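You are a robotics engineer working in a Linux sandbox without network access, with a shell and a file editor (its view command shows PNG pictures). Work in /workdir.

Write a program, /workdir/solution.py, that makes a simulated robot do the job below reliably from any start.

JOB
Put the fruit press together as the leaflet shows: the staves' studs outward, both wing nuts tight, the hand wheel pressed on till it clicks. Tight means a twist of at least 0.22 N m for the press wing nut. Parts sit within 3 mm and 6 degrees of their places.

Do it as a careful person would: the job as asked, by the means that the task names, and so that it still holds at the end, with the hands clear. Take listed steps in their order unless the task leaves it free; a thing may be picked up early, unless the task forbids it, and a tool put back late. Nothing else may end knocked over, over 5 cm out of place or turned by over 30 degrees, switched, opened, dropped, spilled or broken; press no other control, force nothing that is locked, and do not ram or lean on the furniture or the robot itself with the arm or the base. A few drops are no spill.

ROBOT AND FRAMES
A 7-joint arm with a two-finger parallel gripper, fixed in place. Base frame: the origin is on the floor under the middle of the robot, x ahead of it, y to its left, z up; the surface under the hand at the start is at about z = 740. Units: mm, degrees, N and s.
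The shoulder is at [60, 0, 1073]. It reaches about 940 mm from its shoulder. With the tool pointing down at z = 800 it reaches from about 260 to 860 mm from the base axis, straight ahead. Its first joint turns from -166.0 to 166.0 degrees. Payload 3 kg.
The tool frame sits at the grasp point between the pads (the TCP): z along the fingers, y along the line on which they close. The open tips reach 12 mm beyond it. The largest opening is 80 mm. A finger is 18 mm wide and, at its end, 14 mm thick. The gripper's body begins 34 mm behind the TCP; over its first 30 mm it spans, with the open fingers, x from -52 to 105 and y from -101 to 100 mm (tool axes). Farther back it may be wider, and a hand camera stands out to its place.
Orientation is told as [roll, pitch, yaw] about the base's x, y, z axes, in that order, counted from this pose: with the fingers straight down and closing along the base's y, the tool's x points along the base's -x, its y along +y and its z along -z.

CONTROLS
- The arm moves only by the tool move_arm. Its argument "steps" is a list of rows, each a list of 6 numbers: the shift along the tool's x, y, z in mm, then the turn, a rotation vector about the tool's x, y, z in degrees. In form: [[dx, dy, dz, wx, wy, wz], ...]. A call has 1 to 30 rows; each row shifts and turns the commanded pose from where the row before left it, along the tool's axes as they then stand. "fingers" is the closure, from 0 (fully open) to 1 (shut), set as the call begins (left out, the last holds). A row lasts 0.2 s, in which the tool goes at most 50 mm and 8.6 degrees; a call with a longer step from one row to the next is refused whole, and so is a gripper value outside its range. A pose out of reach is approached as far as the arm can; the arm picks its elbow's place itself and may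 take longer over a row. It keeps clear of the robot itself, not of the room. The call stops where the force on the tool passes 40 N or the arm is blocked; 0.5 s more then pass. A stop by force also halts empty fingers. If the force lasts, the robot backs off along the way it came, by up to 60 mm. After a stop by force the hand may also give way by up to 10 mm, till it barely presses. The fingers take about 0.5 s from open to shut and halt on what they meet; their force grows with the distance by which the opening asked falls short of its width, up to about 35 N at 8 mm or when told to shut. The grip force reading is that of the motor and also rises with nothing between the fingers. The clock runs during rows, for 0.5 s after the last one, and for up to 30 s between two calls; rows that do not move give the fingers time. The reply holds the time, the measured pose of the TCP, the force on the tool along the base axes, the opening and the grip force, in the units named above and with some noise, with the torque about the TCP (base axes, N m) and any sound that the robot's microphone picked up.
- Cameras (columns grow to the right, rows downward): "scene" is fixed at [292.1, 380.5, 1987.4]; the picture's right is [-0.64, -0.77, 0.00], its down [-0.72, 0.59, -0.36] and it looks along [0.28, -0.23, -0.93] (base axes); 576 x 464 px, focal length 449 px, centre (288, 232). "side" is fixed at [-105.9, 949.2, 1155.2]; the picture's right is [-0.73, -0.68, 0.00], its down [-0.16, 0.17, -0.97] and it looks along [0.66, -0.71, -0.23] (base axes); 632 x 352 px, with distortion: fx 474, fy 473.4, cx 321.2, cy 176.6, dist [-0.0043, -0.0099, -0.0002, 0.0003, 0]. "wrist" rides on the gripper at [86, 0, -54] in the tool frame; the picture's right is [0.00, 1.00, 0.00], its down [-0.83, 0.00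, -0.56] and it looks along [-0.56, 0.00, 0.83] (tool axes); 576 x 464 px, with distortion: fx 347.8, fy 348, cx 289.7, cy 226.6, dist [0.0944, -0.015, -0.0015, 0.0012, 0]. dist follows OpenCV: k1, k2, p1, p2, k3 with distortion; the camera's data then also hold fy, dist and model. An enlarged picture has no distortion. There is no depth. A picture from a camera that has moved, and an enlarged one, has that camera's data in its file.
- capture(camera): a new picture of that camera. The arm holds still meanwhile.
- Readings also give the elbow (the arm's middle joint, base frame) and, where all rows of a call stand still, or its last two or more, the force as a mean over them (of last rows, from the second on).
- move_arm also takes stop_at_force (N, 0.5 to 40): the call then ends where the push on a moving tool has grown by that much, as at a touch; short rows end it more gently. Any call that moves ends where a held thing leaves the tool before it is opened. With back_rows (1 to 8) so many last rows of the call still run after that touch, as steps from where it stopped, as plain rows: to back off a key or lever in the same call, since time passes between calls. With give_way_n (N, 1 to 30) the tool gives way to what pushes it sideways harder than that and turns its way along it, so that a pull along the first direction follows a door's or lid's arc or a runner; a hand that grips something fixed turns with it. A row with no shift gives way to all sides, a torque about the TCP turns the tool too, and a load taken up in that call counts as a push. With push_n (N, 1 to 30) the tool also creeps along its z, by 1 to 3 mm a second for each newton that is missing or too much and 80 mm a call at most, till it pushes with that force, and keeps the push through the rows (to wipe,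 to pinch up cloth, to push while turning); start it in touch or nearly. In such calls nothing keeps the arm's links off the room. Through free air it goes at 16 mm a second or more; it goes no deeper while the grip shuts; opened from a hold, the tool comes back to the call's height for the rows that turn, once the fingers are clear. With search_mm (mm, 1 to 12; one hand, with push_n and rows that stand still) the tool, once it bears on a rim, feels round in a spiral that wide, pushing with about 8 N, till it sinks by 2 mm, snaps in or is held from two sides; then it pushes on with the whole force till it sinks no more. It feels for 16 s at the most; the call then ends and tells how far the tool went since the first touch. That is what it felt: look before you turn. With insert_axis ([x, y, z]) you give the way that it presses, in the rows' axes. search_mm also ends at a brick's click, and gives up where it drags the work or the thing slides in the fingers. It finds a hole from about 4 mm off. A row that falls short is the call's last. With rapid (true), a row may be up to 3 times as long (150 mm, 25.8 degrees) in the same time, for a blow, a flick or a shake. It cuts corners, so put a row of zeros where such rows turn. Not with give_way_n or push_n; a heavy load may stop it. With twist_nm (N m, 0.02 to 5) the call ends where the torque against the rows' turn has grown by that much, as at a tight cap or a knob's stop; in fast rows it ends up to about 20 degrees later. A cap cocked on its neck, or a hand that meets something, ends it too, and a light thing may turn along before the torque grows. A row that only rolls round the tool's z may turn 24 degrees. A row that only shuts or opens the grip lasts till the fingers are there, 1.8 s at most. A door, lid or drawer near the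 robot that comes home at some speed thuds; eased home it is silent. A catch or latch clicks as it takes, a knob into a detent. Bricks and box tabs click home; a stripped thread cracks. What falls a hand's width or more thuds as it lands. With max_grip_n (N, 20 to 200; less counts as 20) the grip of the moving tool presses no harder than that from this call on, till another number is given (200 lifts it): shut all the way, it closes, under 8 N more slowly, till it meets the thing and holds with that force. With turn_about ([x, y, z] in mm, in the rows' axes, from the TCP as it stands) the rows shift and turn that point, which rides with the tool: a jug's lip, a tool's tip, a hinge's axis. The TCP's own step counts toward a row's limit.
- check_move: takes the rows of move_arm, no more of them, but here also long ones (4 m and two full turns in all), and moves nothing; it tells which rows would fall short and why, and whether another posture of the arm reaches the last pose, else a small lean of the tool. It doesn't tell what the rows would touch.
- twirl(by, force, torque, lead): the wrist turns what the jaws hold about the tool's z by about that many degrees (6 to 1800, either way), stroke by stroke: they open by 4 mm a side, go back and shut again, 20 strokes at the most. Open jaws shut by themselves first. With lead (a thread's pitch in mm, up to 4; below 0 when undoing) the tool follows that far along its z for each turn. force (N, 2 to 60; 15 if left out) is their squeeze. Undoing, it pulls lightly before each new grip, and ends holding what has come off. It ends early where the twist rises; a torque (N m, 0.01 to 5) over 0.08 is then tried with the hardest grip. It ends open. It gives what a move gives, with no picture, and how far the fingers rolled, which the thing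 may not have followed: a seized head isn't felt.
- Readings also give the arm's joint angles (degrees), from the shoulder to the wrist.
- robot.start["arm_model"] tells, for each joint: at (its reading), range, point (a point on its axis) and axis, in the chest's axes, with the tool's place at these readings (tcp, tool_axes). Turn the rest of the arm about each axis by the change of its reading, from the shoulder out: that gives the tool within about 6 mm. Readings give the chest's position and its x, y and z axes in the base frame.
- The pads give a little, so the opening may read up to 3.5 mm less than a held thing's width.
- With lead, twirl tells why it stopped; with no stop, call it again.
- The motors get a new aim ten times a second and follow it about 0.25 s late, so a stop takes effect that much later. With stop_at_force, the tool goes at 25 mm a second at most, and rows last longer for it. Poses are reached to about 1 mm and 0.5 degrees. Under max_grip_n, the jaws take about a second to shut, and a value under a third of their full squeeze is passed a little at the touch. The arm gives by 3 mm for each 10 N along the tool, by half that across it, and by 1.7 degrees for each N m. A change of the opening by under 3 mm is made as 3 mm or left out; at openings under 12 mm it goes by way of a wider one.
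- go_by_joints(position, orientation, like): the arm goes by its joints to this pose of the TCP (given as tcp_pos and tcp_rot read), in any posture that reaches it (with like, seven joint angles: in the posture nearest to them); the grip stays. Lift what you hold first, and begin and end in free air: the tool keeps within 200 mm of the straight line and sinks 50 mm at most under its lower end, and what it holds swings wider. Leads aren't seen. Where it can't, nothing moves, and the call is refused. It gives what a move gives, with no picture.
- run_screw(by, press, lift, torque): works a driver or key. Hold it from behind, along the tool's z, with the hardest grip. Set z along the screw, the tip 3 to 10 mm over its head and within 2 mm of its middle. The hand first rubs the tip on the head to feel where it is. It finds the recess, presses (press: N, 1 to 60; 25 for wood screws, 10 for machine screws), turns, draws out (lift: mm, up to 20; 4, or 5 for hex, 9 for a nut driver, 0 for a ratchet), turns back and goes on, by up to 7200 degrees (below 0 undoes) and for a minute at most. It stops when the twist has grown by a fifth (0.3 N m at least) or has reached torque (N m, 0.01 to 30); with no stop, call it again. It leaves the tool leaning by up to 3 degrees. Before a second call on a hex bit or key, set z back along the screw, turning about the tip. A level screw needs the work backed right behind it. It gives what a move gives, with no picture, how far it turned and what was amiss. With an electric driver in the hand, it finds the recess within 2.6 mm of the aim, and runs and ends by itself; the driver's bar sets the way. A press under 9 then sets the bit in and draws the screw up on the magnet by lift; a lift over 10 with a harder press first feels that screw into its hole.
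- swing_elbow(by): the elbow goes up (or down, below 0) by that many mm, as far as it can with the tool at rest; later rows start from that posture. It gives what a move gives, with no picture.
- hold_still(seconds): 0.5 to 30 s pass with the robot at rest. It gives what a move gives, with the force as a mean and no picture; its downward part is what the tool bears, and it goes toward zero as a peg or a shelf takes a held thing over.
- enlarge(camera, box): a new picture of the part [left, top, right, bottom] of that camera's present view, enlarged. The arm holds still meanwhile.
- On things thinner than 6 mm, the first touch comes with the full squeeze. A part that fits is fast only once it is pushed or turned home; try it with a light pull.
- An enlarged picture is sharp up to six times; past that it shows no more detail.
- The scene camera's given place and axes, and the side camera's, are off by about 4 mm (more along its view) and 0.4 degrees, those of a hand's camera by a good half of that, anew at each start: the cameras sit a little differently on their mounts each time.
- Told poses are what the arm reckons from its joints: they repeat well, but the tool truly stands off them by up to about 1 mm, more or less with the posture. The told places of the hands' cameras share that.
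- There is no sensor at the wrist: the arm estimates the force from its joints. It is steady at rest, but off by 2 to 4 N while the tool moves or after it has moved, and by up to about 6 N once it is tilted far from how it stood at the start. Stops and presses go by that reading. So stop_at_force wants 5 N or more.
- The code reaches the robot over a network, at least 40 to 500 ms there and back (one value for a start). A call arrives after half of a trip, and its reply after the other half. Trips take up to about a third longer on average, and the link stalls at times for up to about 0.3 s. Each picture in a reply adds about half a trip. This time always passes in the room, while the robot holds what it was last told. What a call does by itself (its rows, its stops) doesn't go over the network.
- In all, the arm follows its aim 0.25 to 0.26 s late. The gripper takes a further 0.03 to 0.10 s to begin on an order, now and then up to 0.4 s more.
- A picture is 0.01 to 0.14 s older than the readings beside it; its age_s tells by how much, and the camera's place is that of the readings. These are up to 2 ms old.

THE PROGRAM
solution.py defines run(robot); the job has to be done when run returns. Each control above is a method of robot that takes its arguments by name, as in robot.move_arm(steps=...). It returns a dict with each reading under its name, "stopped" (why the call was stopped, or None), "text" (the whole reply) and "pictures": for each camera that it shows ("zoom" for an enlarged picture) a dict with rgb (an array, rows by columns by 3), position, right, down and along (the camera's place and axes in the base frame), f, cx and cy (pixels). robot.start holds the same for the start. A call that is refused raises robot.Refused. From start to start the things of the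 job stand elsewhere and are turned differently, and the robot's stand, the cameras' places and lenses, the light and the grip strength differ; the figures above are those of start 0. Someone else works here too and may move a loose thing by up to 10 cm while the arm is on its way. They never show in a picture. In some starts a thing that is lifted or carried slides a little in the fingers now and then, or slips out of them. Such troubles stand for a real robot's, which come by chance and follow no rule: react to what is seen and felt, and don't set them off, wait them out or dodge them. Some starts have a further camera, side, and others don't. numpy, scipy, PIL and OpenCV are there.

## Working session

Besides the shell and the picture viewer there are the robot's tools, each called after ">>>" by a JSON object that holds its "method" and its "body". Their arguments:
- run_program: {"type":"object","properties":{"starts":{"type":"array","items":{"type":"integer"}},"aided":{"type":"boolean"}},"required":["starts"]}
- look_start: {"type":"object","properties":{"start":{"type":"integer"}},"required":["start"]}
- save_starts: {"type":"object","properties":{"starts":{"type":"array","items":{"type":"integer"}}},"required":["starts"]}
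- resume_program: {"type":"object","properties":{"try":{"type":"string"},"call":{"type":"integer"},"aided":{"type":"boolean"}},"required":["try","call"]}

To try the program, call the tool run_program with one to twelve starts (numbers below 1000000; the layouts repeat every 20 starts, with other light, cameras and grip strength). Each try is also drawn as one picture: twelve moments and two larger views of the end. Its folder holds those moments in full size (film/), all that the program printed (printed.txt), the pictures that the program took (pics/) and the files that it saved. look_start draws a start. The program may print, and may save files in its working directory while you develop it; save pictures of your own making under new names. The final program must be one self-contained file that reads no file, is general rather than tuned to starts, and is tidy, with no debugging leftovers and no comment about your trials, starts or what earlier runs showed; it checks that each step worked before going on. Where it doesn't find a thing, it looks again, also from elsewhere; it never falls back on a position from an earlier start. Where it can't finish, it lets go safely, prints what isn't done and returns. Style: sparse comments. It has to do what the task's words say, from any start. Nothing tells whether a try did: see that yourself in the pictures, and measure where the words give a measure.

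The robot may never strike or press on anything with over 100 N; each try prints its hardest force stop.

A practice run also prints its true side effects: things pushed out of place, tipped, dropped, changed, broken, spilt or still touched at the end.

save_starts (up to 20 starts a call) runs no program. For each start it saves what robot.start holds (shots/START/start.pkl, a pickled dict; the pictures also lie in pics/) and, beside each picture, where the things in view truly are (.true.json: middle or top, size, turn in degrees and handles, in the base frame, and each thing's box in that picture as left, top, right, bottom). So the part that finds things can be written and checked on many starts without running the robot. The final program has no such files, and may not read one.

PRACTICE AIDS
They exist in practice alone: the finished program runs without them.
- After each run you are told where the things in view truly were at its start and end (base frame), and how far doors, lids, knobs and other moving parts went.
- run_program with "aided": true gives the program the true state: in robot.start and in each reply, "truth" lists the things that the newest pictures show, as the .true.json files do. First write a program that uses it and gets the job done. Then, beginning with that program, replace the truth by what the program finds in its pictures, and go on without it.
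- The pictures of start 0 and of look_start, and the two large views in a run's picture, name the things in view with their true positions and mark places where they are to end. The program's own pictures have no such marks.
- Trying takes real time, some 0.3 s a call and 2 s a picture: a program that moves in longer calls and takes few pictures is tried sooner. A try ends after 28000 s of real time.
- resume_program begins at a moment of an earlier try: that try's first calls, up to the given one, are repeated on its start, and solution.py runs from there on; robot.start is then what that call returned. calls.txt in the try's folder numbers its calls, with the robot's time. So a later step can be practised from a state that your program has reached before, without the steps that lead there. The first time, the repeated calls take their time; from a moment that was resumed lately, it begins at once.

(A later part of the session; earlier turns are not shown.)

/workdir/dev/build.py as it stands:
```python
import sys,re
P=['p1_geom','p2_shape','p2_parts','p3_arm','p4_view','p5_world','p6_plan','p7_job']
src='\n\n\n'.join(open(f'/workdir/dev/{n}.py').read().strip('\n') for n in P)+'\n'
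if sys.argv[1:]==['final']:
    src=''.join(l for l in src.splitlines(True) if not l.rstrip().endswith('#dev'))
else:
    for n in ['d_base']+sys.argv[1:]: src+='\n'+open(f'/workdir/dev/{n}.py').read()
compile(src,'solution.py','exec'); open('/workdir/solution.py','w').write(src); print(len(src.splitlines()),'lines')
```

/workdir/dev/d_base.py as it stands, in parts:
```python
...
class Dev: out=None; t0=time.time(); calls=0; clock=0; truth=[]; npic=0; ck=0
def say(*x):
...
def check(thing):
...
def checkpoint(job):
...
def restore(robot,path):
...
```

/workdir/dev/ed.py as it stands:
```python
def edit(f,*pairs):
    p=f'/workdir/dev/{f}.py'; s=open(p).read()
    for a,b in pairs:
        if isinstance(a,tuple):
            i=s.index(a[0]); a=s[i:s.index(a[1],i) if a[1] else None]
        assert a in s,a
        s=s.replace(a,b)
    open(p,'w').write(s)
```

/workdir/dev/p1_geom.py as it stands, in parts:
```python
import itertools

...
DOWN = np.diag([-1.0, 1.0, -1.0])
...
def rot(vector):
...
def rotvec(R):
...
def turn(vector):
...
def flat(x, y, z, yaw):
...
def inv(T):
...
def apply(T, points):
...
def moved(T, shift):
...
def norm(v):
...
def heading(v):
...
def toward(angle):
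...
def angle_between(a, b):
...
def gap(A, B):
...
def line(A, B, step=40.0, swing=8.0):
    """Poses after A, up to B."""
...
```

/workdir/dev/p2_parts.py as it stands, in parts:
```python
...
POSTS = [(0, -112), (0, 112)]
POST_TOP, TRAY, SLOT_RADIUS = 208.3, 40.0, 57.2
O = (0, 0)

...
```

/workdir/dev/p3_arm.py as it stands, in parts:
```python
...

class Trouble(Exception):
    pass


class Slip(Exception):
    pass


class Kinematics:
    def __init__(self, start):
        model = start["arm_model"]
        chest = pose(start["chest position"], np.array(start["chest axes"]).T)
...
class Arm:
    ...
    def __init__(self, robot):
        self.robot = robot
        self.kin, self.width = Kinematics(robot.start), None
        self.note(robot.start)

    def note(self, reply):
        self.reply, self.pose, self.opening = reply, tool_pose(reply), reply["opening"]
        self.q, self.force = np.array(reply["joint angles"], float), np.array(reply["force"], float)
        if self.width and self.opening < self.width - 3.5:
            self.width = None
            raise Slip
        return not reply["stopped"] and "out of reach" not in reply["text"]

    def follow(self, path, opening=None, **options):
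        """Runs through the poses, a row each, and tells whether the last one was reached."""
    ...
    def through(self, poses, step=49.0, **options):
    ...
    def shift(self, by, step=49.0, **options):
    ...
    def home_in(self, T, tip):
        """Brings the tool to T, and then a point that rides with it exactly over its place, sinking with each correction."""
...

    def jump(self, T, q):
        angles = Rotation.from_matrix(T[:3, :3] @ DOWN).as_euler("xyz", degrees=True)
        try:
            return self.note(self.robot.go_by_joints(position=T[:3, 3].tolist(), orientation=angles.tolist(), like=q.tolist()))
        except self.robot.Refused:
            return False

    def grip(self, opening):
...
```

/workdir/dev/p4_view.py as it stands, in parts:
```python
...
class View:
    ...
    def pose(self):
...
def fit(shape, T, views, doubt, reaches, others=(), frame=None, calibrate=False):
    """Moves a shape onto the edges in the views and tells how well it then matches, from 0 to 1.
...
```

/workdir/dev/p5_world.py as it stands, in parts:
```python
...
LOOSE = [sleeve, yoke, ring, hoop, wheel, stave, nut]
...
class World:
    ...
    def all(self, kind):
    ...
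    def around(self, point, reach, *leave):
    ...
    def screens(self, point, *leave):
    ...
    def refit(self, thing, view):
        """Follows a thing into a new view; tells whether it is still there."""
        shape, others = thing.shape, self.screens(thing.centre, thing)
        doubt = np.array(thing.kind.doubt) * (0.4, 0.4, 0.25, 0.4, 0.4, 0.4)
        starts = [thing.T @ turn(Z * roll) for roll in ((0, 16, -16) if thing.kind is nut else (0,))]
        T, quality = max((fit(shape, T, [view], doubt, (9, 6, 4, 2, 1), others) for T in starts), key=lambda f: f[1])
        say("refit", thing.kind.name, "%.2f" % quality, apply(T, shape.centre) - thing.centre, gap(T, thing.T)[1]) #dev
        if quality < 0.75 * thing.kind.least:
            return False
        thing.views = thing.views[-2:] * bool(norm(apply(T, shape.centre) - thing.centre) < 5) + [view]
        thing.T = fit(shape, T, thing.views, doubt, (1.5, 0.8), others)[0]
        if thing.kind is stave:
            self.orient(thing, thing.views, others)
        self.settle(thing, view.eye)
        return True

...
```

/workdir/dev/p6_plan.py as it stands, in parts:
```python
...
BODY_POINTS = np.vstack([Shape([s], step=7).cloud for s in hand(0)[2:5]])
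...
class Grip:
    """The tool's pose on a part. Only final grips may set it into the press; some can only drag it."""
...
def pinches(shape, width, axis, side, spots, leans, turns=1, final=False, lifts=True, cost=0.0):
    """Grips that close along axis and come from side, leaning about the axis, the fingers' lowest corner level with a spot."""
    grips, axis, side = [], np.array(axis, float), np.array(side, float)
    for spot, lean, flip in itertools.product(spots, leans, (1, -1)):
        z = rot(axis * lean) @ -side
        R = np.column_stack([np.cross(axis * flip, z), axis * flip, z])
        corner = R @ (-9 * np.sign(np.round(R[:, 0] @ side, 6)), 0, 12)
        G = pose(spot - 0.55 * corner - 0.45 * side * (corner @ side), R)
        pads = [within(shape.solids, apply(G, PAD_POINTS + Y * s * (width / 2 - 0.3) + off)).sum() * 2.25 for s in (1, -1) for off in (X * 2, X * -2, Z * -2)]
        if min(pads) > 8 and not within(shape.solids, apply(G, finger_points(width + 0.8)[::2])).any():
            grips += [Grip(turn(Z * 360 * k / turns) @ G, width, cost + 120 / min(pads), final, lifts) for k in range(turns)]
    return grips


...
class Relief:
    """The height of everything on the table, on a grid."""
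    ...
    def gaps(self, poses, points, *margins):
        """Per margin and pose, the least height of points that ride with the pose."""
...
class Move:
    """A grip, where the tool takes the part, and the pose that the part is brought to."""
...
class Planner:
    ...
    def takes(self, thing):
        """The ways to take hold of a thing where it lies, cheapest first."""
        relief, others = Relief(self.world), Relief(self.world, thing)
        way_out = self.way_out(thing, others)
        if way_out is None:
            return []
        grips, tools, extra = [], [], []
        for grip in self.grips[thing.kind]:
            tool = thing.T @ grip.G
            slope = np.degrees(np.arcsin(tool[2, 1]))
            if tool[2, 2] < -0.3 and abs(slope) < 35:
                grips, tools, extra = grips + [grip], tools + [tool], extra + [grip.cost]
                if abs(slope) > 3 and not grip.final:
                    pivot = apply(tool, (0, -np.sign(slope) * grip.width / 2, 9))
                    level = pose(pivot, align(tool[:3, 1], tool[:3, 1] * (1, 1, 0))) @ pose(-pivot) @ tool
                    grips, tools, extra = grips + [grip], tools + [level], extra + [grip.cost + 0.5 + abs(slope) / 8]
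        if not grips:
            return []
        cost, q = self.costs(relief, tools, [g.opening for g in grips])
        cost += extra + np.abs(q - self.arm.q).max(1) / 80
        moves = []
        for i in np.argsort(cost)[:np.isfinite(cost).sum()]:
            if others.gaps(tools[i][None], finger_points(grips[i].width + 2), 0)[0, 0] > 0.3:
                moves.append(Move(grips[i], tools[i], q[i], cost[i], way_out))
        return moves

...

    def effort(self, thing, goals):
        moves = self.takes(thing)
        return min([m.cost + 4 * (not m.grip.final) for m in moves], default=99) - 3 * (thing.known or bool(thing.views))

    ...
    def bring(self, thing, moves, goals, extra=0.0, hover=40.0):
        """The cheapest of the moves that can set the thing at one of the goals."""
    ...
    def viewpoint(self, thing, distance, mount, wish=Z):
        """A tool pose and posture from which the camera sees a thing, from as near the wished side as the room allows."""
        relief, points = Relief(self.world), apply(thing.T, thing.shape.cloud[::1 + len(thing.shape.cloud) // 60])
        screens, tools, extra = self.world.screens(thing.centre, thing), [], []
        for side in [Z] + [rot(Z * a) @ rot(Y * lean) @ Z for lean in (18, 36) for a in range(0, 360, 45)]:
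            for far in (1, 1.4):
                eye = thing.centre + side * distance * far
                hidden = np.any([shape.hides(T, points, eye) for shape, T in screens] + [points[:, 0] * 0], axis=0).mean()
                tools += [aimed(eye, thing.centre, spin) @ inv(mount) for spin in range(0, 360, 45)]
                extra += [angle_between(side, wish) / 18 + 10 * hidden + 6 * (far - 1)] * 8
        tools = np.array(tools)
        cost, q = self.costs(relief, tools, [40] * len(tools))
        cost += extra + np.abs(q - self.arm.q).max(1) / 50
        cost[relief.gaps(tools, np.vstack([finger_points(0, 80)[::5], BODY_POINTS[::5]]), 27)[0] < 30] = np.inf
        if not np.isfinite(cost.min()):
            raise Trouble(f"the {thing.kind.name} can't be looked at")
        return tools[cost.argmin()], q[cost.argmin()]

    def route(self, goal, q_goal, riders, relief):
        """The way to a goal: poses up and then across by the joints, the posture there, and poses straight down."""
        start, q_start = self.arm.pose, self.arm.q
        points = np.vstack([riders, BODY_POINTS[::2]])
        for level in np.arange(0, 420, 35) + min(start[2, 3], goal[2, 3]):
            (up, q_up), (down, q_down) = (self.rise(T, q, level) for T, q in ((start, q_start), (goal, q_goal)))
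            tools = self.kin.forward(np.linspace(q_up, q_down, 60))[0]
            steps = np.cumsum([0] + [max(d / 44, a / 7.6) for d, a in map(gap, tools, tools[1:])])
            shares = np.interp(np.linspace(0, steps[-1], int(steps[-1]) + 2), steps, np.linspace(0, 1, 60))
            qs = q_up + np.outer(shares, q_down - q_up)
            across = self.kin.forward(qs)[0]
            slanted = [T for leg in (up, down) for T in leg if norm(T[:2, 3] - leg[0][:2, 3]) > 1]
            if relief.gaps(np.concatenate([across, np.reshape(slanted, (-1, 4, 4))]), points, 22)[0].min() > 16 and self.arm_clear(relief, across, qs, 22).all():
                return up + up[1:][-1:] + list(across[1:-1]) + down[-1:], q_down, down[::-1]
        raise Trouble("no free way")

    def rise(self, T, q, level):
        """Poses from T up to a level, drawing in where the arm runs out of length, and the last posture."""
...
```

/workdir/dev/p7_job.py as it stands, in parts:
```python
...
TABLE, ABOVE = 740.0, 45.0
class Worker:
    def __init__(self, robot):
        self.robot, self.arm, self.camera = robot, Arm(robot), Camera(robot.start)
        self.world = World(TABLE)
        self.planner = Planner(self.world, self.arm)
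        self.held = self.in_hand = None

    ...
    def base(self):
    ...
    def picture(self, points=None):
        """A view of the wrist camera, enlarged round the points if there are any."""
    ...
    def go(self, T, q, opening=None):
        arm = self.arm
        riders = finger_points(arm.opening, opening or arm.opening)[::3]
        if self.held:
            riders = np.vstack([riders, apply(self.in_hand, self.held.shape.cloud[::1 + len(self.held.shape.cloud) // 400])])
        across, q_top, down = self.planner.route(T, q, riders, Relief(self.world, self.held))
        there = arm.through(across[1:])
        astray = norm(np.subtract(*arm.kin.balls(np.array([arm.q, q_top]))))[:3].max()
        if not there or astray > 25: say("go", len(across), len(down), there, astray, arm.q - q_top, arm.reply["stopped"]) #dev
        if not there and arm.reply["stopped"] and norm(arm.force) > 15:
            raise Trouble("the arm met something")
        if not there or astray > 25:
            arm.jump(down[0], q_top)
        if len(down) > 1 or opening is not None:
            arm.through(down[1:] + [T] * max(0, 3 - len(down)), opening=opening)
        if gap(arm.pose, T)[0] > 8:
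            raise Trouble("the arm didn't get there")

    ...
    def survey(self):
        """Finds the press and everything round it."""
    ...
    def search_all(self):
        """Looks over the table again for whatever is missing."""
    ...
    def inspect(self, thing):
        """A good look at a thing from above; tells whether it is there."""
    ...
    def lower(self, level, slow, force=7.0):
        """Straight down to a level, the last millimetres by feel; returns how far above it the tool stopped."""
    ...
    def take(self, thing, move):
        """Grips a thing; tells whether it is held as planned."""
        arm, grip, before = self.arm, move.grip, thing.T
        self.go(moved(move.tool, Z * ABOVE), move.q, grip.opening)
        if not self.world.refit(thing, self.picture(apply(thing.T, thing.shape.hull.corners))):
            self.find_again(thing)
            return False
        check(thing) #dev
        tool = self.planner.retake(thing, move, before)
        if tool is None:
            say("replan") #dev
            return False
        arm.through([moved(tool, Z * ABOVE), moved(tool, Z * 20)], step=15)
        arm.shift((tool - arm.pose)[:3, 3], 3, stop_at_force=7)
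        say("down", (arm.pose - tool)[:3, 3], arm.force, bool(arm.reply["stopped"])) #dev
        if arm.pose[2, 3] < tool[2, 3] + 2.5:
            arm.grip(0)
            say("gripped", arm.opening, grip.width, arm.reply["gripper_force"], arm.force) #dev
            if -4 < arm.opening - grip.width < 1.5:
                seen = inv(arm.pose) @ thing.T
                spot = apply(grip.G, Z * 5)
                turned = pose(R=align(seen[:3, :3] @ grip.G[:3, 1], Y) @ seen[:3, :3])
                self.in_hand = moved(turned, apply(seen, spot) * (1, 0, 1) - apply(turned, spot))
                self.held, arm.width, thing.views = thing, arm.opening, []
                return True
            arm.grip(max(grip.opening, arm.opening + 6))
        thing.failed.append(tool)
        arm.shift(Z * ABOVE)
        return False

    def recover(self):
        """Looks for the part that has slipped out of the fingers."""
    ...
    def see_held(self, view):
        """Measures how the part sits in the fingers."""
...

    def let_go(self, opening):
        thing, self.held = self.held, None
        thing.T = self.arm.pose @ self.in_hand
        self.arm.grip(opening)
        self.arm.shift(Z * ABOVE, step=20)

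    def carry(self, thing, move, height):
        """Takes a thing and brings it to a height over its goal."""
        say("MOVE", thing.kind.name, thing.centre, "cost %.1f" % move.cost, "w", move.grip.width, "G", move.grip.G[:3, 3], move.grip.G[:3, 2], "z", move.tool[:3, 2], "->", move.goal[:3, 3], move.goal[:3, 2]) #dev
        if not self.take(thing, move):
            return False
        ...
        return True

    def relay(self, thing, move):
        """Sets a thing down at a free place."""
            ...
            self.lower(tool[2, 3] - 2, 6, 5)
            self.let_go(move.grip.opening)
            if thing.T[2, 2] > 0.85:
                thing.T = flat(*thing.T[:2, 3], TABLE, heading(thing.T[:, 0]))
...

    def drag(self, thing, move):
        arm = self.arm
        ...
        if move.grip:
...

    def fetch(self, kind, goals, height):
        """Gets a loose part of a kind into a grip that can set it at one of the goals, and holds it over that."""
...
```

```bash
cd /workdir; cat > dev/d_c.py <<'EOF'
def main(robot):
    job=restore(robot,'/workdir/runs/011_start0/ck120.pkl'); arm=job.arm; robot=job.robot
    def stroke(a,step,wait,opening,dz,**k):
        n=int(np.ceil(abs(a)/step)); return arm.note(robot.move_arm(steps=[[0]*6]*wait+[[0,0,float(dz/n),0,0,float(a/n)]]*n,fingers=1-opening/80,**k))
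    def P(n,m=4):
        T=[arm.reply['wrist_torque'][2]]; h=arm.reply['text'].count('heard')
        for k in range(m): arm.note(robot.hold_still(seconds=0.5)); T.append(arm.reply['wrist_torque'][2])
        robot.capture(camera='wrist'); t=[t for t in Dev.truth if t['name'].endswith('wing nut') and t['centre'][2]>900]
        say(n,'F',arm.force,'T %.2f mean %.2f'%(T[0],np.mean(T)),arm.opening,'q7',arm.q[6],[(x['yaw'],x['centre'][2]) for x in t]); return h
    P('start'); say(Dev.truth[-3:])
    stroke(-270,22.5,2,54,0); P('back',0)
    stroke(0.01,1,0,54,8); stroke(0.01,1,3,0,0); P('shut')
    for k in range(45):
        stroke(2.5 if k<30 else 6,3,0,0,0)
        if P('k%d'%k,3): break
    stroke(-2,3,0,0,0)
    arm.grip(56); job.picture(); arm.shift(Z*50)
EOF
python3 dev/build.py d_c
```

```text
1521 lines
```

>>> {"method": "resume_program", "body": {"try": "020_start0", "call": 190, "aided": true}}

```text
start 0: the program ran to its end; ended at 674 s after 243 calls; force stops 0; side effects: none; picture: runs/021_start0/film.png
truly, at the start (base frame, mm): stave ring middle [495.0, -81.0, 751.0], turned 162.0 degrees; basket stave middle [549.0, 504.0, 750.0], turned 173.0 degrees; basket stave middle [685.0, 609.0, 746.0], turned -154.0 degrees; basket stave middle [585.0, 426.0, 770.0], turned 102.0 degrees; basket stave middle [527.0, 342.0, 749.0], turned -59.0 degrees; basket stave middle [679.0, 274.0, 798.0], turned 30.0 degrees; basket stave middle [824.0, 187.0, 750.0], turned -58.0 degrees; basket stave middle [504.0, 122.0, 746.0], turned 173.0 degrees; basket stave middle [428.0, 316.0, 746.0], turned -25.0 degrees; basket hoop middle [774.0, -138.0, 749.0], turned 165.0 degrees; press yoke middle [812.0, 383.0, 789.0], turned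 -91.0 degrees; post sleeve middle [715.0, 435.0, 810.0], turned -90.0 degrees; post sleeve middle [715.0, 335.0, 810.0], turned -90.0 degrees; press wing nut middle [572.0, -377.0, 749.0], turned 149.0 degrees; press wing nut middle [537.0, -300.0, 749.0], turned 32.0 degrees; hand wheel middle [805.0, -337.0, 755.0], turned 32.0 degrees
truly, at the end (base frame, mm): stave ring middle [495.0, -81.0, 751.0], turned 162.0 degrees; basket stave middle [549.0, 504.0, 750.0], turned 173.0 degrees; basket stave middle [685.0, 609.0, 746.0], turned -154.0 degrees; basket stave middle [585.0, 426.0, 770.0], turned 102.0 degrees; basket stave middle [527.0, 342.0, 749.0], turned -59.0 degrees; basket stave middle [679.0, 274.0, 798.0], turned 30.0 degrees; basket stave middle [824.0, 187.0, 750.0], turned -58.0 degrees; basket stave middle [504.0, 122.0, 746.0], turned 173.0 degrees; basket stave middle [428.0, 316.0, 746.0], turned -25.0 degrees; basket hoop middle [774.0, -138.0, 749.0], turned 165.0 degrees; press yoke middle [690.0, 101.0, 939.0], turned -90.0 degrees; post sleeve middle [690.0, -11.0, 854.0], turned -111.0 degrees; post sleeve middle [690.0, 213.0, 855.0], turned -128.0 degrees; press wing nut middle [572.0, -377.0, 749.0], turned 149.0 degrees; press wing nut middle [690.0, -12.0, 945.0], turned -122.0 degrees; hand wheel middle [805.0, -337.0, 755.0], turned 32.0 degrees
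```

```bash
cd /workdir; cut -c1-200 runs/021_start0/log.txt | head -70
```

```text
425 c125 p1 start F [ 0.8  1.  -1.9] T 0.23 mean 0.15 42.70 q7 93.60 [(-9.0, 946.0)]
425 c125 p1 [{'name': 'press wing nut', 'centre': [572.0, -377.0, 749.0], 'size': [44.0, 18.0, 25.0], 'yaw': 149.0, 'tilt': 90, 'foot_top_z': [740.0, 758.0]}, {'name': 'press wing nut', 'centre': [690
430 c127 p2 back F [-2.   0.6 -1.6] T 0.06 mean 0.06 53.80 q7 -165.00 [(-9.0, 946.0)]
438 c134 p3 shut F [-2.3  0.1 -0.3] T 0.26 mean 0.25 16.80 q7 -164.50 [(-9.0, 946.0)]
443 c139 p4 k0 F [-2.   0.3 -0.7] T 0.25 mean 0.21 16.80 q7 -162.10 [(-9.0, 946.0)]
448 c144 p5 k1 F [-1.7  1.3 -1.8] T 0.31 mean 0.32 16.80 q7 -159.50 [(-9.0, 946.0)]
453 c149 p6 k2 F [-2.   0.7 -2.4] T 0.28 mean 0.15 16.60 q7 -157.50 [(-9.0, 946.0)]
458 c154 p7 k3 F [-1.7  1.  -0.6] T 0.25 mean 0.20 16.30 q7 -155.30 [(-8.0, 946.0)]
463 c159 p8 k4 F [-2.   1.3 -0.6] T 0.29 mean 0.11 16.30 q7 -152.40 [(-8.0, 946.0)]
468 c164 p9 k5 F [-2.2  0.6 -1.1] T 0.12 mean 0.11 15.80 q7 -150.30 [(-8.0, 946.0)]
474 c169 p10 k6 F [-3.1  1.9 -0.5] T 0.25 mean 0.19 15.80 q7 -148.00 [(-7.0, 946.0)]
479 c174 p11 k7 F [-5.2  3.3 -0.7] T 0.32 mean 0.26 15.60 q7 -145.60 [(-7.0, 946.0)]
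484 c179 p12 k8 F [-2.1  3.4 -1.4] T 0.38 mean 0.23 15.80 q7 -143.50 [(-8.0, 946.0)]
489 c184 p13 k9 F [-2.2  5.1  1.4] T 0.43 mean 0.36 15.80 q7 -141.20 [(-9.0, 946.0)]
494 c189 p14 k10 F [ 0.3  3.4 -0.1] T 0.35 mean 0.25 15.80 q7 -138.80 [(-11.0, 946.0)]
499 c194 p15 k11 F [ 3.3  3.1 -1. ] T 0.40 mean 0.31 15.80 q7 -136.70 [(-13.0, 945.0)]
504 c199 p16 k12 F [ 0.9  1.7 -1.1] T 0.37 mean 0.21 16.10 q7 -134.50 [(-14.0, 945.0)]
510 c204 p17 k13 F [0.1 2.7 0.4] T 0.48 mean 0.38 16.30 q7 -132.10 [(-15.0, 945.0)]
515 c209 p18 k14 F [ 1.1  3.3 -0.9] T 0.39 mean 0.31 16.30 q7 -129.70 [(-16.0, 945.0)]
520 c214 p19 k15 F [ 2.9  3.4 -1.4] T 0.44 mean 0.40 16.60 q7 -127.30 [(-17.0, 945.0)]
525 c219 p20 k16 F [ 7.1  3.  -2.2] T 0.62 mean 0.47 16.60 q7 -125.00 [(-19.0, 945.0)]
530 c224 p21 k17 F [ 5.8  3.7 -1.8] T 0.67 mean 0.60 16.60 q7 -122.50 [(-21.0, 945.0)]
535 c229 p22 k18 F [ 4.7  3.5 -1.3] T 0.70 mean 0.50 16.80 q7 -120.50 [(-23.0, 945.0)]
540 c234 p23 k19 F [ 5.2  3.3 -0.8] T 0.74 mean 0.54 16.80 q7 -117.80 [(-26.0, 945.0)]
545 c239 p24 k20 F [ 4.2  2.5 -1.4] T 0.83 mean 0.59 16.80 q7 -115.60 [(-28.0, 945.0)]
550 c244 p25 k21 F [ 5.3  1.3 -2.3] T 0.91 mean 0.71 16.80 q7 -113.40 [(-30.0, 945.0)]
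555 c249 p26 k22 F [ 3.4  2.1 -1.1] T 0.97 mean 0.66 16.80 q7 -111.00 [(-32.0, 945.0)]
560 c254 p27 k23 F [2.1 3.3 1. ] T 1.01 mean 0.69 16.80 q7 -108.50 [(-35.0, 945.0)]
566 c259 p28 k24 F [ 5.5  4.1 -0.3] T 1.03 mean 0.78 17.00 q7 -106.40 [(-37.0, 945.0)]
571 c264 p29 k25 F [ 5.1  3.2 -0.6] T 1.20 mean 0.91 17.00 q7 -103.90 [(-39.0, 945.0)]
576 c269 p30 k26 F [3.2 1.9 0.4] T 1.14 mean 0.88 17.00 q7 -101.40 [(-42.0, 945.0)]
581 c274 p31 k27 F [ 4.8  1.3 -0.9] T 1.19 mean 0.89 17.00 q7 -99.10 [(-44.0, 945.0)]
586 c279 p32 k28 F [1.9 2.4 1.5] T 1.23 mean 0.98 17.30 q7 -96.80 [(-46.0, 945.0)]
591 c284 p33 k29 F [ 5.1  2.9 -0.9] T 1.50 mean 1.11 17.30 q7 -94.50 [(-49.0, 945.0)]
596 c289 p34 k30 F [ 3.1  1.  -1.4] T 1.73 mean 1.33 18.20 q7 -89.10 [(-52.0, 945.0)]
601 c294 p35 k31 F [0.7 2.9 1.9] T 1.75 mean 1.23 19.40 q7 -83.70 [(-56.0, 945.0)]
607 c299 p36 k32 F [0.  3.4 0.8] T 1.86 mean 1.23 20.60 q7 -77.60 [(-60.0, 945.0)]
612 c304 p37 k33 F [ 1.4  4.7 -1.9] T 1.95 mean 1.34 21.60 q7 -72.00 [(-65.0, 945.0)]
617 c309 p38 k34 F [1.5 5.  1.1] T 2.07 mean 1.40 22.10 q7 -66.40 [(-70.0, 945.0)]
622 c314 p39 k35 F [1.6 4.7 1.1] T 2.31 mean 1.55 23.00 q7 -60.60 [(-74.0, 945.0)]
628 c319 p40 k36 F [0.5 3.3 1.1] T 2.31 mean 1.65 23.80 q7 -55.00 [(-79.0, 945.0)]
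633 c324 p41 k37 F [ 2.9  4.7 -0.3] T 2.39 mean 1.75 24.50 q7 -49.40 [(-84.0, 945.0)]
638 c329 p42 k38 F [2.4 5.1 0. ] T 2.96 mean 2.04 25.20 q7 -43.60 [(-89.0, 945.0)]
644 c334 p43 k39 F [ 2.2  7.  -0.9] T 2.92 mean 1.78 25.70 q7 -38.10 [(-95.0, 945.0)]
649 c339 p44 k40 F [ 6.6  5.3 -2.2] T 2.53 mean 1.78 26.20 q7 -32.50 [(-100.0, 945.0)]
654 c344 p45 k41 F [ 9.   6.  -0.4] T 2.92 mean 1.95 26.60 q7 -26.80 [(-105.0, 945.0)]
659 c349 p46 k42 F [ 7.7  5.8 -1.4] T 3.09 mean 2.07 26.90 q7 -20.90 [(-110.0, 945.0)]
665 c354 p47 k43 F [ 7.5  5.6 -1.1] T 3.34 mean 2.15 27.10 q7 -15.50 [(-116.0, 945.0)]
670 c359 p48 k44 F [10.1  5.7 -0.2] T 3.08 mean 2.13 27.40 q7 -9.60 [(-122.0, 945.0)]
674 c363 p49 END 1145.06
```

```bash
cd /workdir; ls pics | head -40; ls runs/002_start0/pics runs/003_start0/pics | head -60; ls /tmp/*.png
```

```text
runs/002_start0/pics:
000_scene.json
000_scene.png
000_side.json
000_side.png
000_wrist.json
000_wrist.png
001_zoom.json
001_zoom.png
002_zoom.json
002_zoom.png
003_zoom.json
003_zoom.png
004_zoom.json
004_zoom.png
005_zoom.json
005_zoom.png
006_zoom.json
006_zoom.png

runs/003_start0/pics:
000_scene.json
000_scene.png
000_side.json
000_side.png
000_wrist.json
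000_wrist.png
002_zoom.json
002_zoom.png
013_zoom.json
013_zoom.png
014_zoom.json
014_zoom.png
015_zoom.json
015_zoom.png
016_zoom.json
016_zoom.png
/tmp/a.png
/tmp/b.png
/tmp/c.png
/tmp/l.png
/tmp/m1.png
/tmp/m2.png
```

View /tmp/l.png

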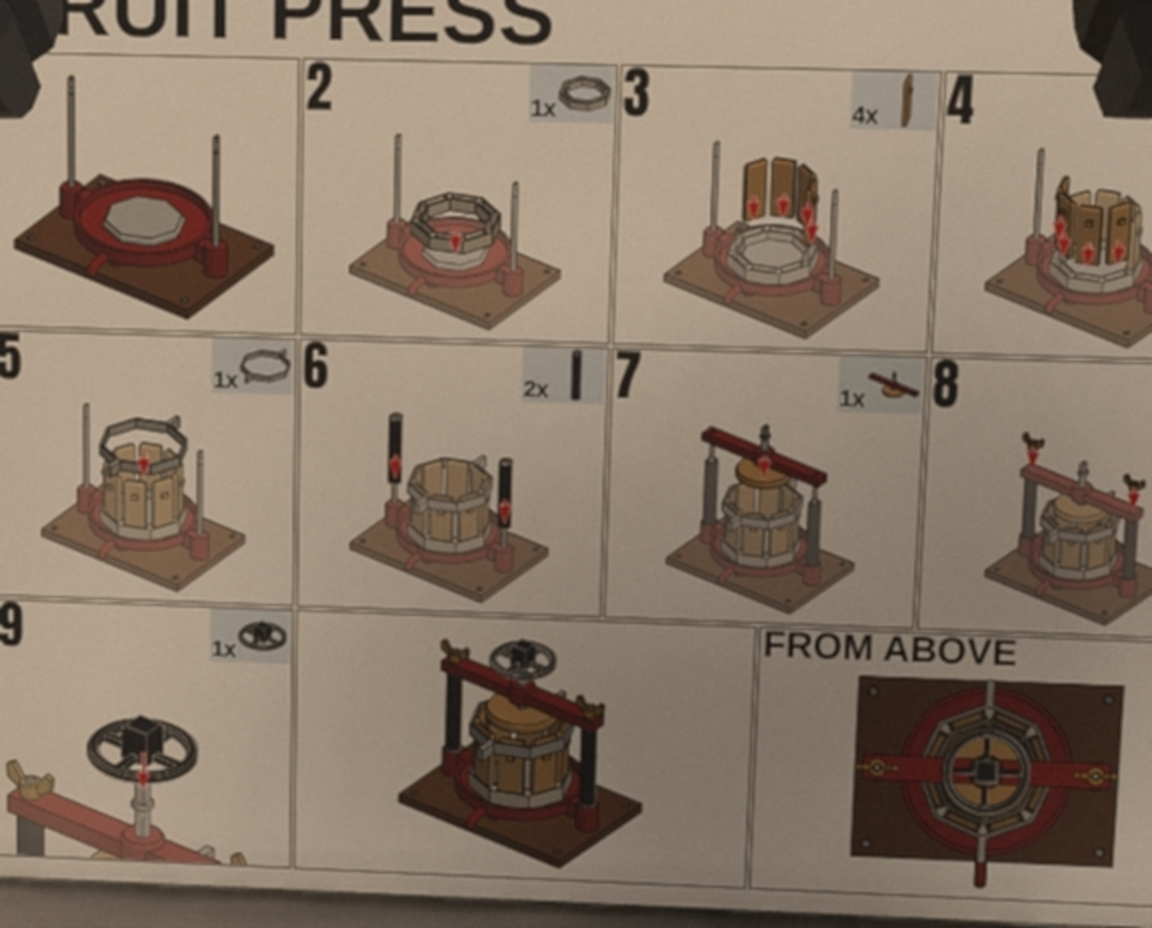

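View /workdir/start0/pics/000_scene.png

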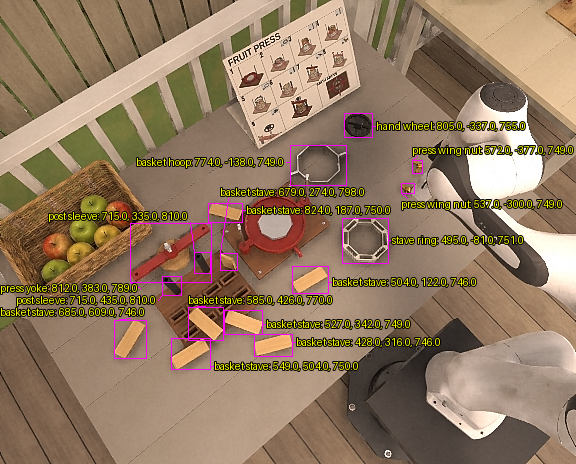

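```bash
cd /workdir; cp -r dev /tmp/dev_bak1; python3 - <<'EOF'
import sys; sys.path.insert(0,'dev')
from ed import edit
edit('p2_parts',
("POST_TOP, TRAY, SLOT_RADIUS = 208.3, 40.0, 57.2\n","""POST_TOP, SLOT_RADIUS = 208.3, 57.2
RING_SEAT, STAVE_SEAT, HOOP_SEAT, SLEEVE_SEAT, YOKE_SEAT, NUT_SEAT, WHEEL_SEAT = 40.0, 44.0, 121.5, 52.4, 150.7, 192.7, 231.5
"""))
edit('p3_arm',
("""class Trouble(Exception):
    pass


class Slip(Exception):
    pass
""",'''class Trouble(Exception):
    """The job can't go on."""


class Blocked(Trouble):
    """A move can't be made as planned."""


class Slip(Trouble):
    """The held part has left the fingers."""
'''),
("self.kin, self.width = Kinematics(robot.start), None","self.kin, self.width, self.heard = Kinematics(robot.start), None, []"),
("        if self.width and self.opening < self.width - 3.5:\n            self.width = None\n            raise Slip\n",
 """        self.heard += [line for line in reply["text"].splitlines() if line.startswith("heard")]
        if self.width and self.opening < self.width - min(3.5, 0.6 * self.width):
            self.width = None
            raise Slip("a part slipped")
"""),
("    def jump(self, T, q):",'''    def roll(self, centre, angle, step=23.0, wait=1, sink=0.0, **options):
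        """Turns the tool about the z axis of a pose, to an angle from that pose."""
        now = self.rolled(centre)
        shares = np.linspace(0, 1, int(abs(angle - now) / step) + 2)
        path = [centre @ pose(Z * sink * s, rot(Z * (now + (angle - now) * s))) for s in shares]
        return self.follow(path[:1] * wait + path[1:], **options)

    def rolled(self, centre):
        return heading((inv(centre) @ self.pose)[:, 0])

    def jump(self, T, q):'''))
edit('p5_world',
("        thing.views = thing.views[-2:] * bool(","        thing.known = True\n        thing.views = thing.views[-2:] * bool("))
edit('p6_plan',
("""            grips += [Grip(turn(Z * 360 * k / turns) @ G, width, cost + 120 / min(pads), final, lifts) for k in range(turns)]""",
"""            unseen = apply(inv(G), shape.centre)[0] > 60
            grips += [Grip(turn(Z * 360 * k / turns) @ G, width, cost + 120 / min(pads) + 3 * unseen, final, lifts) for k in range(turns)]"""),
("""        cost += extra + np.abs(q - self.arm.q).max(1) / 80
        moves = []""","""        cost += extra + np.abs(q - self.arm.q).max(1) / 80
        for failed in thing.failed:
            cost += [6 / (1 + norm(np.divide(gap(failed, tool), (15, 15))) ** 2) for tool in tools]
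        moves = []"""),
(("    def effort(self, thing, goals):","    def relay("),'''    def effort(self, thing):
        return min([m.cost + 4 * (not m.grip.final) for m in self.takes(thing)], default=99) - 3 * thing.known + 2 * len(thing.failed)

    def hindrances(self, thing):
        """The loose neighbours of a thing, those that are most in the way first."""
        near, everything, freed = self.world.around(thing.centre, 130, thing), self.world.things, {}
        for other in [t for t in near if t.kind in LOOSE and not t.placed]:
            self.world.things = [t for t in everything if t is not other]
            freed[other] = len(self.takes(thing)) - norm(other.centre - thing.centre) / 1000
        self.world.things = everything
        return sorted(freed, key=freed.get, reverse=True)

'''),
('raise Trouble(f"the {thing.kind.name} can\'t be looked at")','raise Blocked(f"the {thing.kind.name} can\'t be looked at")'),
('raise Trouble("no free way")','raise Blocked("there is no free way")'))
edit('p7_job',
('raise Trouble("the arm met something")','raise Blocked("the arm met something")'),
('raise Trouble("the arm didn\'t get there")','raise Blocked("the arm didn\'t get there")'),
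("        self.held = self.in_hand = None","        self.held = self.in_hand = self.move = None"),
("                self.held, arm.width, thing.views = thing, arm.opening, []","                self.held, self.move, arm.width, thing.views = thing, move, arm.opening, []"),
("        thing.failed.append(tool)\n        arm.shift(Z * ABOVE)\n        return False","        thing.failed.append(tool)\n        thing.known = False\n        arm.shift(Z * ABOVE)\n        return False"),
("""        if tool is None:
            say("replan") #dev
            return False""","""        if tool is None:
            say("replan") #dev
            thing.failed.append(move.tool)
            return False"""),
(("    def let_go(self, opening):","    def carry("),'''    def let_go(self):
        thing, self.held = self.held, None
        thing.T = self.arm.pose @ self.in_hand
        self.arm.grip(self.move.grip.opening)
        self.arm.shift(Z * ABOVE, step=20)

'''),
(("    def relay(self, thing, move):","    def drag("),'''    def set_down(self, goal):
        """Sets the held part on the table, from just over its place."""
        thing = self.held
        self.see_held(self.picture(apply(self.arm.pose @ self.in_hand, thing.shape.hull.corners)))
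        tool = goal @ inv(self.in_hand)
        self.arm.through([moved(tool, Z * 20), moved(tool, Z * 4)], step=20)
        self.lower(tool[2, 3] - 2, 6, 5)
        self.let_go()
        thing.known = angle_between(thing.T[:3, 2], Z) < 5
        if thing.T[2, 2] > 0.85:
            thing.T = flat(*thing.T[:2, 3], TABLE, heading(thing.T[:, 0]))

    def put_away(self):
        """Frees the hand of what it holds, at a clear place."""
        if self.held:
            arm, grip = self.arm, Grip(inv(self.in_hand), self.move.grip.width, 0, False, True)
            self.held.T = arm.pose @ self.in_hand
            say("PUT AWAY", self.held.kind.name) #dev
            move = self.planner.relay(self.held, [Move(grip, arm.pose, arm.q, 0, np.zeros(3))])
            if not move:
                raise Trouble(f"there is no place for the {self.held.kind.name}")
            self.go(moved(move.goal @ grip.G, Z * 20), move.goal_q)
            self.set_down(move.goal)

'''),
("            self.let_go(move.grip.opening)\n        else:","            self.let_go()\n        else:"),
(("    def fetch(self, kind, goals, height):",None),'''    def rearrange(self, thing):
        """Moves a thing to where it is easier to take; tells whether there was a way to try."""
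        if not thing.known and not self.inspect(thing):
            return True
        moves = self.planner.takes(thing)
        if move := self.planner.relay(thing, moves):
            if self.carry(thing, move, 20):
                self.set_down(move.goal)
        elif move := self.planner.drag(thing, moves):
            self.drag(thing, move)
        return bool(move)

    def fetch(self, kind, goals, height):
        """Gets a loose part of a kind into a grip that can set it at one of the goals, and holds it over that."""
        planner = self.planner
        for _ in range(16):
            if all(t.placed for t in self.world.all(kind)):
                self.search_all()
            loose = sorted((t for t in self.world.all(kind) if not t.placed), key=planner.effort)
            if not loose:
                raise Trouble(f"a {kind.name} wasn't found")
            thing = loose[0]
            if not thing.known and not self.inspect(thing):
                continue
            if thing.views: check(thing) #dev
            if move := planner.bring(thing, [m for m in planner.takes(thing) if m.grip.final], goals, hover=height):
                if self.carry(thing, move, height):
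                    return
            elif not any(map(self.rearrange, loose)) and not any(map(self.rearrange, planner.hindrances(thing))):
                break
        raise Trouble(f"no {kind.name} could be taken")


# ---------------------------------------------------------------- the job

HOVER = 6.0
OFFSETS = [np.zeros(3), np.zeros(3), X, -X, Y, -Y]


class Job(Worker):
    def aim_at(self, goal, reference, engage):
        """The tool pose that puts the held part at the goal, from one picture of both."""
        low = apply(moved(goal, Z * engage), self.held.shape.hull.corners * (1, 1, 0.3))
        view = self.picture(np.vstack([low, apply(reference.T, reference.shape.hull.corners)]) if self.held.kind is stave else None)
        self.see_held(view)
        others = self.world.screens(reference.centre, reference)
        T, quality = fit(reference.shape, reference.T, [view], (1, 1, 0.5, 0.05, 0.05, 0.3), (2, 1, 0.6, 0.4), others, frame=pose(goal[:3, 3]))
        seen = T @ inv(reference.T) @ goal if quality > 0.2 else goal
        say("target", reference.kind.name, "%.2f" % quality, seen[:3, 3] - goal[:3, 3], rotvec(seen[:3, :3] @ goal[:3, :3].T)) #dev
        return seen @ inv(self.in_hand)

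    def insert(self, goal, engage, reference):
        """Lowers the held part onto its place, which it enters engage mm before it is home."""
        arm, thing = self.arm, self.held
        for offset in OFFSETS:
            tool = moved(self.aim_at(goal, reference, engage), offset)
            if Relief(self.world, thing).gaps(tool[None], BODY_POINTS, 1.5)[0, 0] < 1:
                break
            arm.home_in(moved(tool, Z * (engage + 1.5)), self.in_hand[:3, 3])
            left = self.lower(tool[2, 3] - 1, engage + 10, 8) - 1
            if left > 1.5 and abs(left - engage) > 3:
                left = self.lower(tool[2, 3] - 1, engage + 10, 14) - 1
            if left < max(3, engage / 5):
                say("IN", thing.kind.name, (arm.pose @ self.in_hand - goal)[:3, 3]) #dev
                return
            arm.through([moved(tool, Z * (engage + HOVER))], step=10)
        raise Blocked(f"the {thing.kind.name} doesn't go in")

    def seated(self, thing, goal):
        """Looks whether a part that was let go sits at its place."""
        thing.T, others = goal, self.world.screens(goal[:3, 3], thing)
        views, corners = [], apply(goal, thing.shape.hull.corners)
        for side in (None, 120, -120):
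            if side:
                self.go(*self.planner.viewpoint(thing, 260, self.camera.mount, toward(heading(thing.centre) + side) + Z))
            views.append(self.picture(corners))
            T, quality = fit(thing.shape, goal, views, (1.5, 1.5, 5, 3, 3, 4), (7, 4, 2, 1, 0.7), others)
            off = norm(apply(T, thing.shape.centre) - thing.centre), angle_between(T[:3, 2], Z)
            say("seated", thing.kind.name, "%.2f" % quality, apply(T, thing.shape.centre) - thing.centre, off[1]) #dev
            if quality > 0.25 and off[0] < 2.5 and off[1] < 4:
                thing.placed = True
                check(thing) #dev
                checkpoint(self) #dev
                return True
        thing.T, thing.known = T, False
        return False

    def plain_fit(self, goal, engage, reference):
        self.insert(goal, engage, reference)
        self.let_go()
        return goal

    def screw_fit(self, goal, engage, reference):
        """Starts a nut by its wing tips, then drives the wings round with the fingers' edges till it is tight."""
        arm, thing = self.arm, self.held
        goal = goal @ turn(Z * (arm.q[6] + 100))
        self.go(*self.planner.spun(moved(goal @ inv(self.in_hand), Z * (engage + HOVER))))
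        self.insert(goal, engage, reference)
        arm.roll(arm.pose @ turn(Z * 100), 100, sink=1.2)
        axis = apply(arm.pose @ self.in_hand, Z * 6)
        centre = pose((*axis[:2], self.base[2, 3] + NUT_SEAT + 27), rot(Z * (heading(arm.pose[:, 1]) - 90 + 148)) @ DOWN)
        self.held = arm.width = None
        arm.grip(54)
        arm.through([centre @ turn(Z * 148)], step=5)
        for _ in range(20):
            arm.roll(centre, -102, opening=54)
            if not arm.roll(centre, 102, wait=4, opening=24, twist_nm=0.55):
                say("twist", _, arm.rolled(centre), arm.reply["wrist_torque"], arm.force) #dev
                arm.roll(centre, arm.rolled(centre) - 8)
                tight = not arm.roll(centre, arm.rolled(centre) + 45, step=4, twist_nm=0.5) and "torque" in arm.reply["stopped"]
                say("again", tight, arm.rolled(centre), arm.reply["wrist_torque"], arm.force) #dev
                if tight:
                    break
                arm.roll(centre, 102)
        else:
            raise Trouble("a wing nut doesn't get tight")
        wings = heading(arm.pose[:, 0]) + 45
        arm.roll(centre, arm.rolled(centre) - 20)
        arm.shift(Z * ABOVE, step=20)
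        return flat(*goal[:2, 3], self.base[2, 3] + NUT_SEAT, wings)

    def click_fit(self, goal, engage, reference):
        arm = self.arm
        arm.heard.clear()
        self.insert(goal, engage, reference)
        for force in (24, 32, 39):
            level = arm.pose[2, 3]
            arm.shift(Z * -20, 1, stop_at_force=force)
            say("push", arm.pose[2, 3] - level, arm.force, arm.heard) #dev
            clicked = any(word in line for line in arm.heard for word in ("snap", "click"))
            arm.shift(Z * 0.5)
            if clicked:
                self.let_go()
                return moved(goal, Z * -1.3)
        self.let_go()
        raise Trouble("the hand wheel doesn't click")

    def install(self, kind, place, yaws, engage, reference, fix):
        """Fetches a part and fixes it at a place on the press, till it is seen to sit there."""
        goals = [self.base @ place @ turn(Z * yaw) for yaw in yaws]
        for _ in range(8):
            try:
                self.put_away()
                self.fetch(kind, goals, engage + HOVER)
                thing = self.held
                if self.seated(thing, fix(self.move.goal, engage, self.world.all(reference)[0])):
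                    return
            except Slip:
                self.recover()
            except Blocked as trouble:
                say("BLOCKED", trouble) #dev
                self.back_off()
        raise Trouble(f"the {kind.name} doesn't stay in its place")

    def back_off(self):
        self.arm.through(self.planner.rise(self.arm.pose, self.arm.q, self.arm.pose[2, 3] + 70)[0][1:])

    def steps(self):
        """The leaflet's steps, each with its name."""
        plain, round_about = self.plain_fit, range(0, 360, 15)
        yield "stave ring", (ring, pose(Z * RING_SEAT), range(0, 360, 45), 10.4, press, plain)
        for k, angle in enumerate((22.5, -22.5, 67.5, -67.5, 112.5, -112.5, 157.5, -157.5), 1):
            yield f"stave {k}", (stave, flat(0, 0, STAVE_SEAT, angle - 90) @ pose(Y * SLOT_RADIUS), [0], 18, ring, plain)
        yield "hoop", (hoop, pose(Z * HOOP_SEAT), (0, 180), 22.5, press, plain)
        for k, post in enumerate(POSTS, 1):
            yield f"sleeve {k}", (sleeve, pose((*post, SLEEVE_SEAT)), round_about, POST_TOP - SLEEVE_SEAT, press, plain)
        yield "yoke", (yoke, pose(Z * YOKE_SEAT), (90, 270), POST_TOP - YOKE_SEAT - 27, press, plain)
        for k, post in enumerate(POSTS, 1):
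            yield f"wing nut {k}", (nut, pose((*post, POST_TOP - 8)), round_about, 8, yoke, self.screw_fit)
        yield "hand wheel", (wheel, pose(Z * WHEEL_SEAT), range(0, 360, 90), 18, yoke, self.click_fit)

    def leave(self):
        """Lets go of whatever is held and lifts the hand clear."""
        with contextlib.suppress(Trouble):
            self.put_away()
        if self.held:
            self.lower(TABLE, 400, 6)
            self.let_go()
        self.back_off()


def run(robot):
    job = Job(robot)
    steps = list(job.steps())
    try:
        job.survey()
        while steps:
            say("STEP", steps[0][0]) #dev
            job.install(*steps[0][1])
            steps.pop(0)
        print("The press is put together.")
    except Trouble as trouble:
        say("TROUBLE", trouble) #dev
        print(f"Stopped because {trouble}. Not done: {', '.join(name for name, _ in steps)}.")
    job.leave()
'''))
edit('p1_geom',("import itertools","import contextlib\nimport itertools"))
edit('p7_job',("""        goal = goal @ turn(Z * (arm.q[6] + 100))
        self.go(*self.planner.spun(moved(goal @ inv(self.in_hand), Z * (engage + HOVER))))
""","""        back = arm.q[6] + 100
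        goal = goal @ turn(Z * back)
        arm.roll(arm.pose @ turn(Z * -back / 2), -back / 2)
"""),("        arm, thing = self.arm, self.held\n        back","        arm = self.arm\n        back"))
EOF
grep -n "TRAY" dev/p*.py; python3 dev/build.py; grep -h "heard" runs/01*/log.txt | head -5 | cut -c1-200
```

```text
1663 lines
406 c215 p14    TEXT move_arm heard: snap
```

```bash
cd /workdir; python3 - <<'EOF'
import sys; sys.path.insert(0,'dev')
from ed import edit
edit('p7_job',
("            if -4 < arm.opening - grip.width < 1.5:","            if max(0.7, grip.width - 4) < arm.opening < grip.width + 1.5:"),
("""        arm.roll(arm.pose @ turn(Z * 100), 100, sink=1.2)
        axis = apply(arm.pose @ self.in_hand, Z * 6)
""","""        start, axis = arm.pose, apply(arm.pose @ self.in_hand, Z * 6)
        arm.follow([pose(axis - Z * k / 20, rot(Z * -8 * k)) @ pose(-axis) @ start for k in range(1, 26)])
"""),
(("        if self.held:\n            arm, grip = self.arm, Grip(","    def drag("),'''        arm, grip = self.arm, Grip(inv(self.in_hand), self.move.grip.width, 0, False, True)
        self.held.T = arm.pose @ self.in_hand
        say("PUT AWAY", self.held.kind.name) #dev
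        move = self.planner.relay(self.held, [Move(grip, arm.pose, arm.q, 0, np.zeros(3))])
        if not move:
            raise Trouble(f"there is no place for the {self.held.kind.name}")
        self.go(moved(move.goal @ grip.G, Z * 20), move.goal_q)
        self.set_down(move.goal)

'''),
("""                self.put_away()
                self.fetch(""","""                if self.arm.width:
                    self.put_away()
                elif self.held:
                    self.recover()
                self.fetch("""),
(("            except Slip:\n                self.recover()","    def steps("),'''            except (Slip, Blocked) as trouble:
                say("BLOCKED", trouble) #dev
                print(f"Trying again: {trouble}.")
        raise Trouble(f"the {kind.name} doesn't stay in its place")

'''),
(("        with contextlib.suppress(Trouble):","def run("),'''        arm = self.arm
        with contextlib.suppress(Trouble):
            if arm.width:
                self.put_away()
        with contextlib.suppress(Trouble):
            if arm.width:
                self.lower(TABLE, 400, 6)
                self.let_go()
        arm.through(self.planner.rise(arm.pose, arm.q, max(arm.pose[2, 3] + 70, TABLE + 250))[0][1:])


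'''),
("    except Trouble as trouble:\n        say(\"TROUBLE\"","    except (Trouble, robot.Refused) as trouble:\n        say(\"TROUBLE\""))
edit('p3_arm',("wait=1, sink=0.0, **options","wait=1, **options"),
(("        shares = np.linspace(0, 1, int(abs(angle - now)","        return self.follow(path[:1]"),"        path = [centre @ turn(Z * a) for a in np.linspace(now, angle, int(abs(angle - now) / step) + 2)]\n"))
EOF
python3 dev/build.py
```

```text
1662 lines
```

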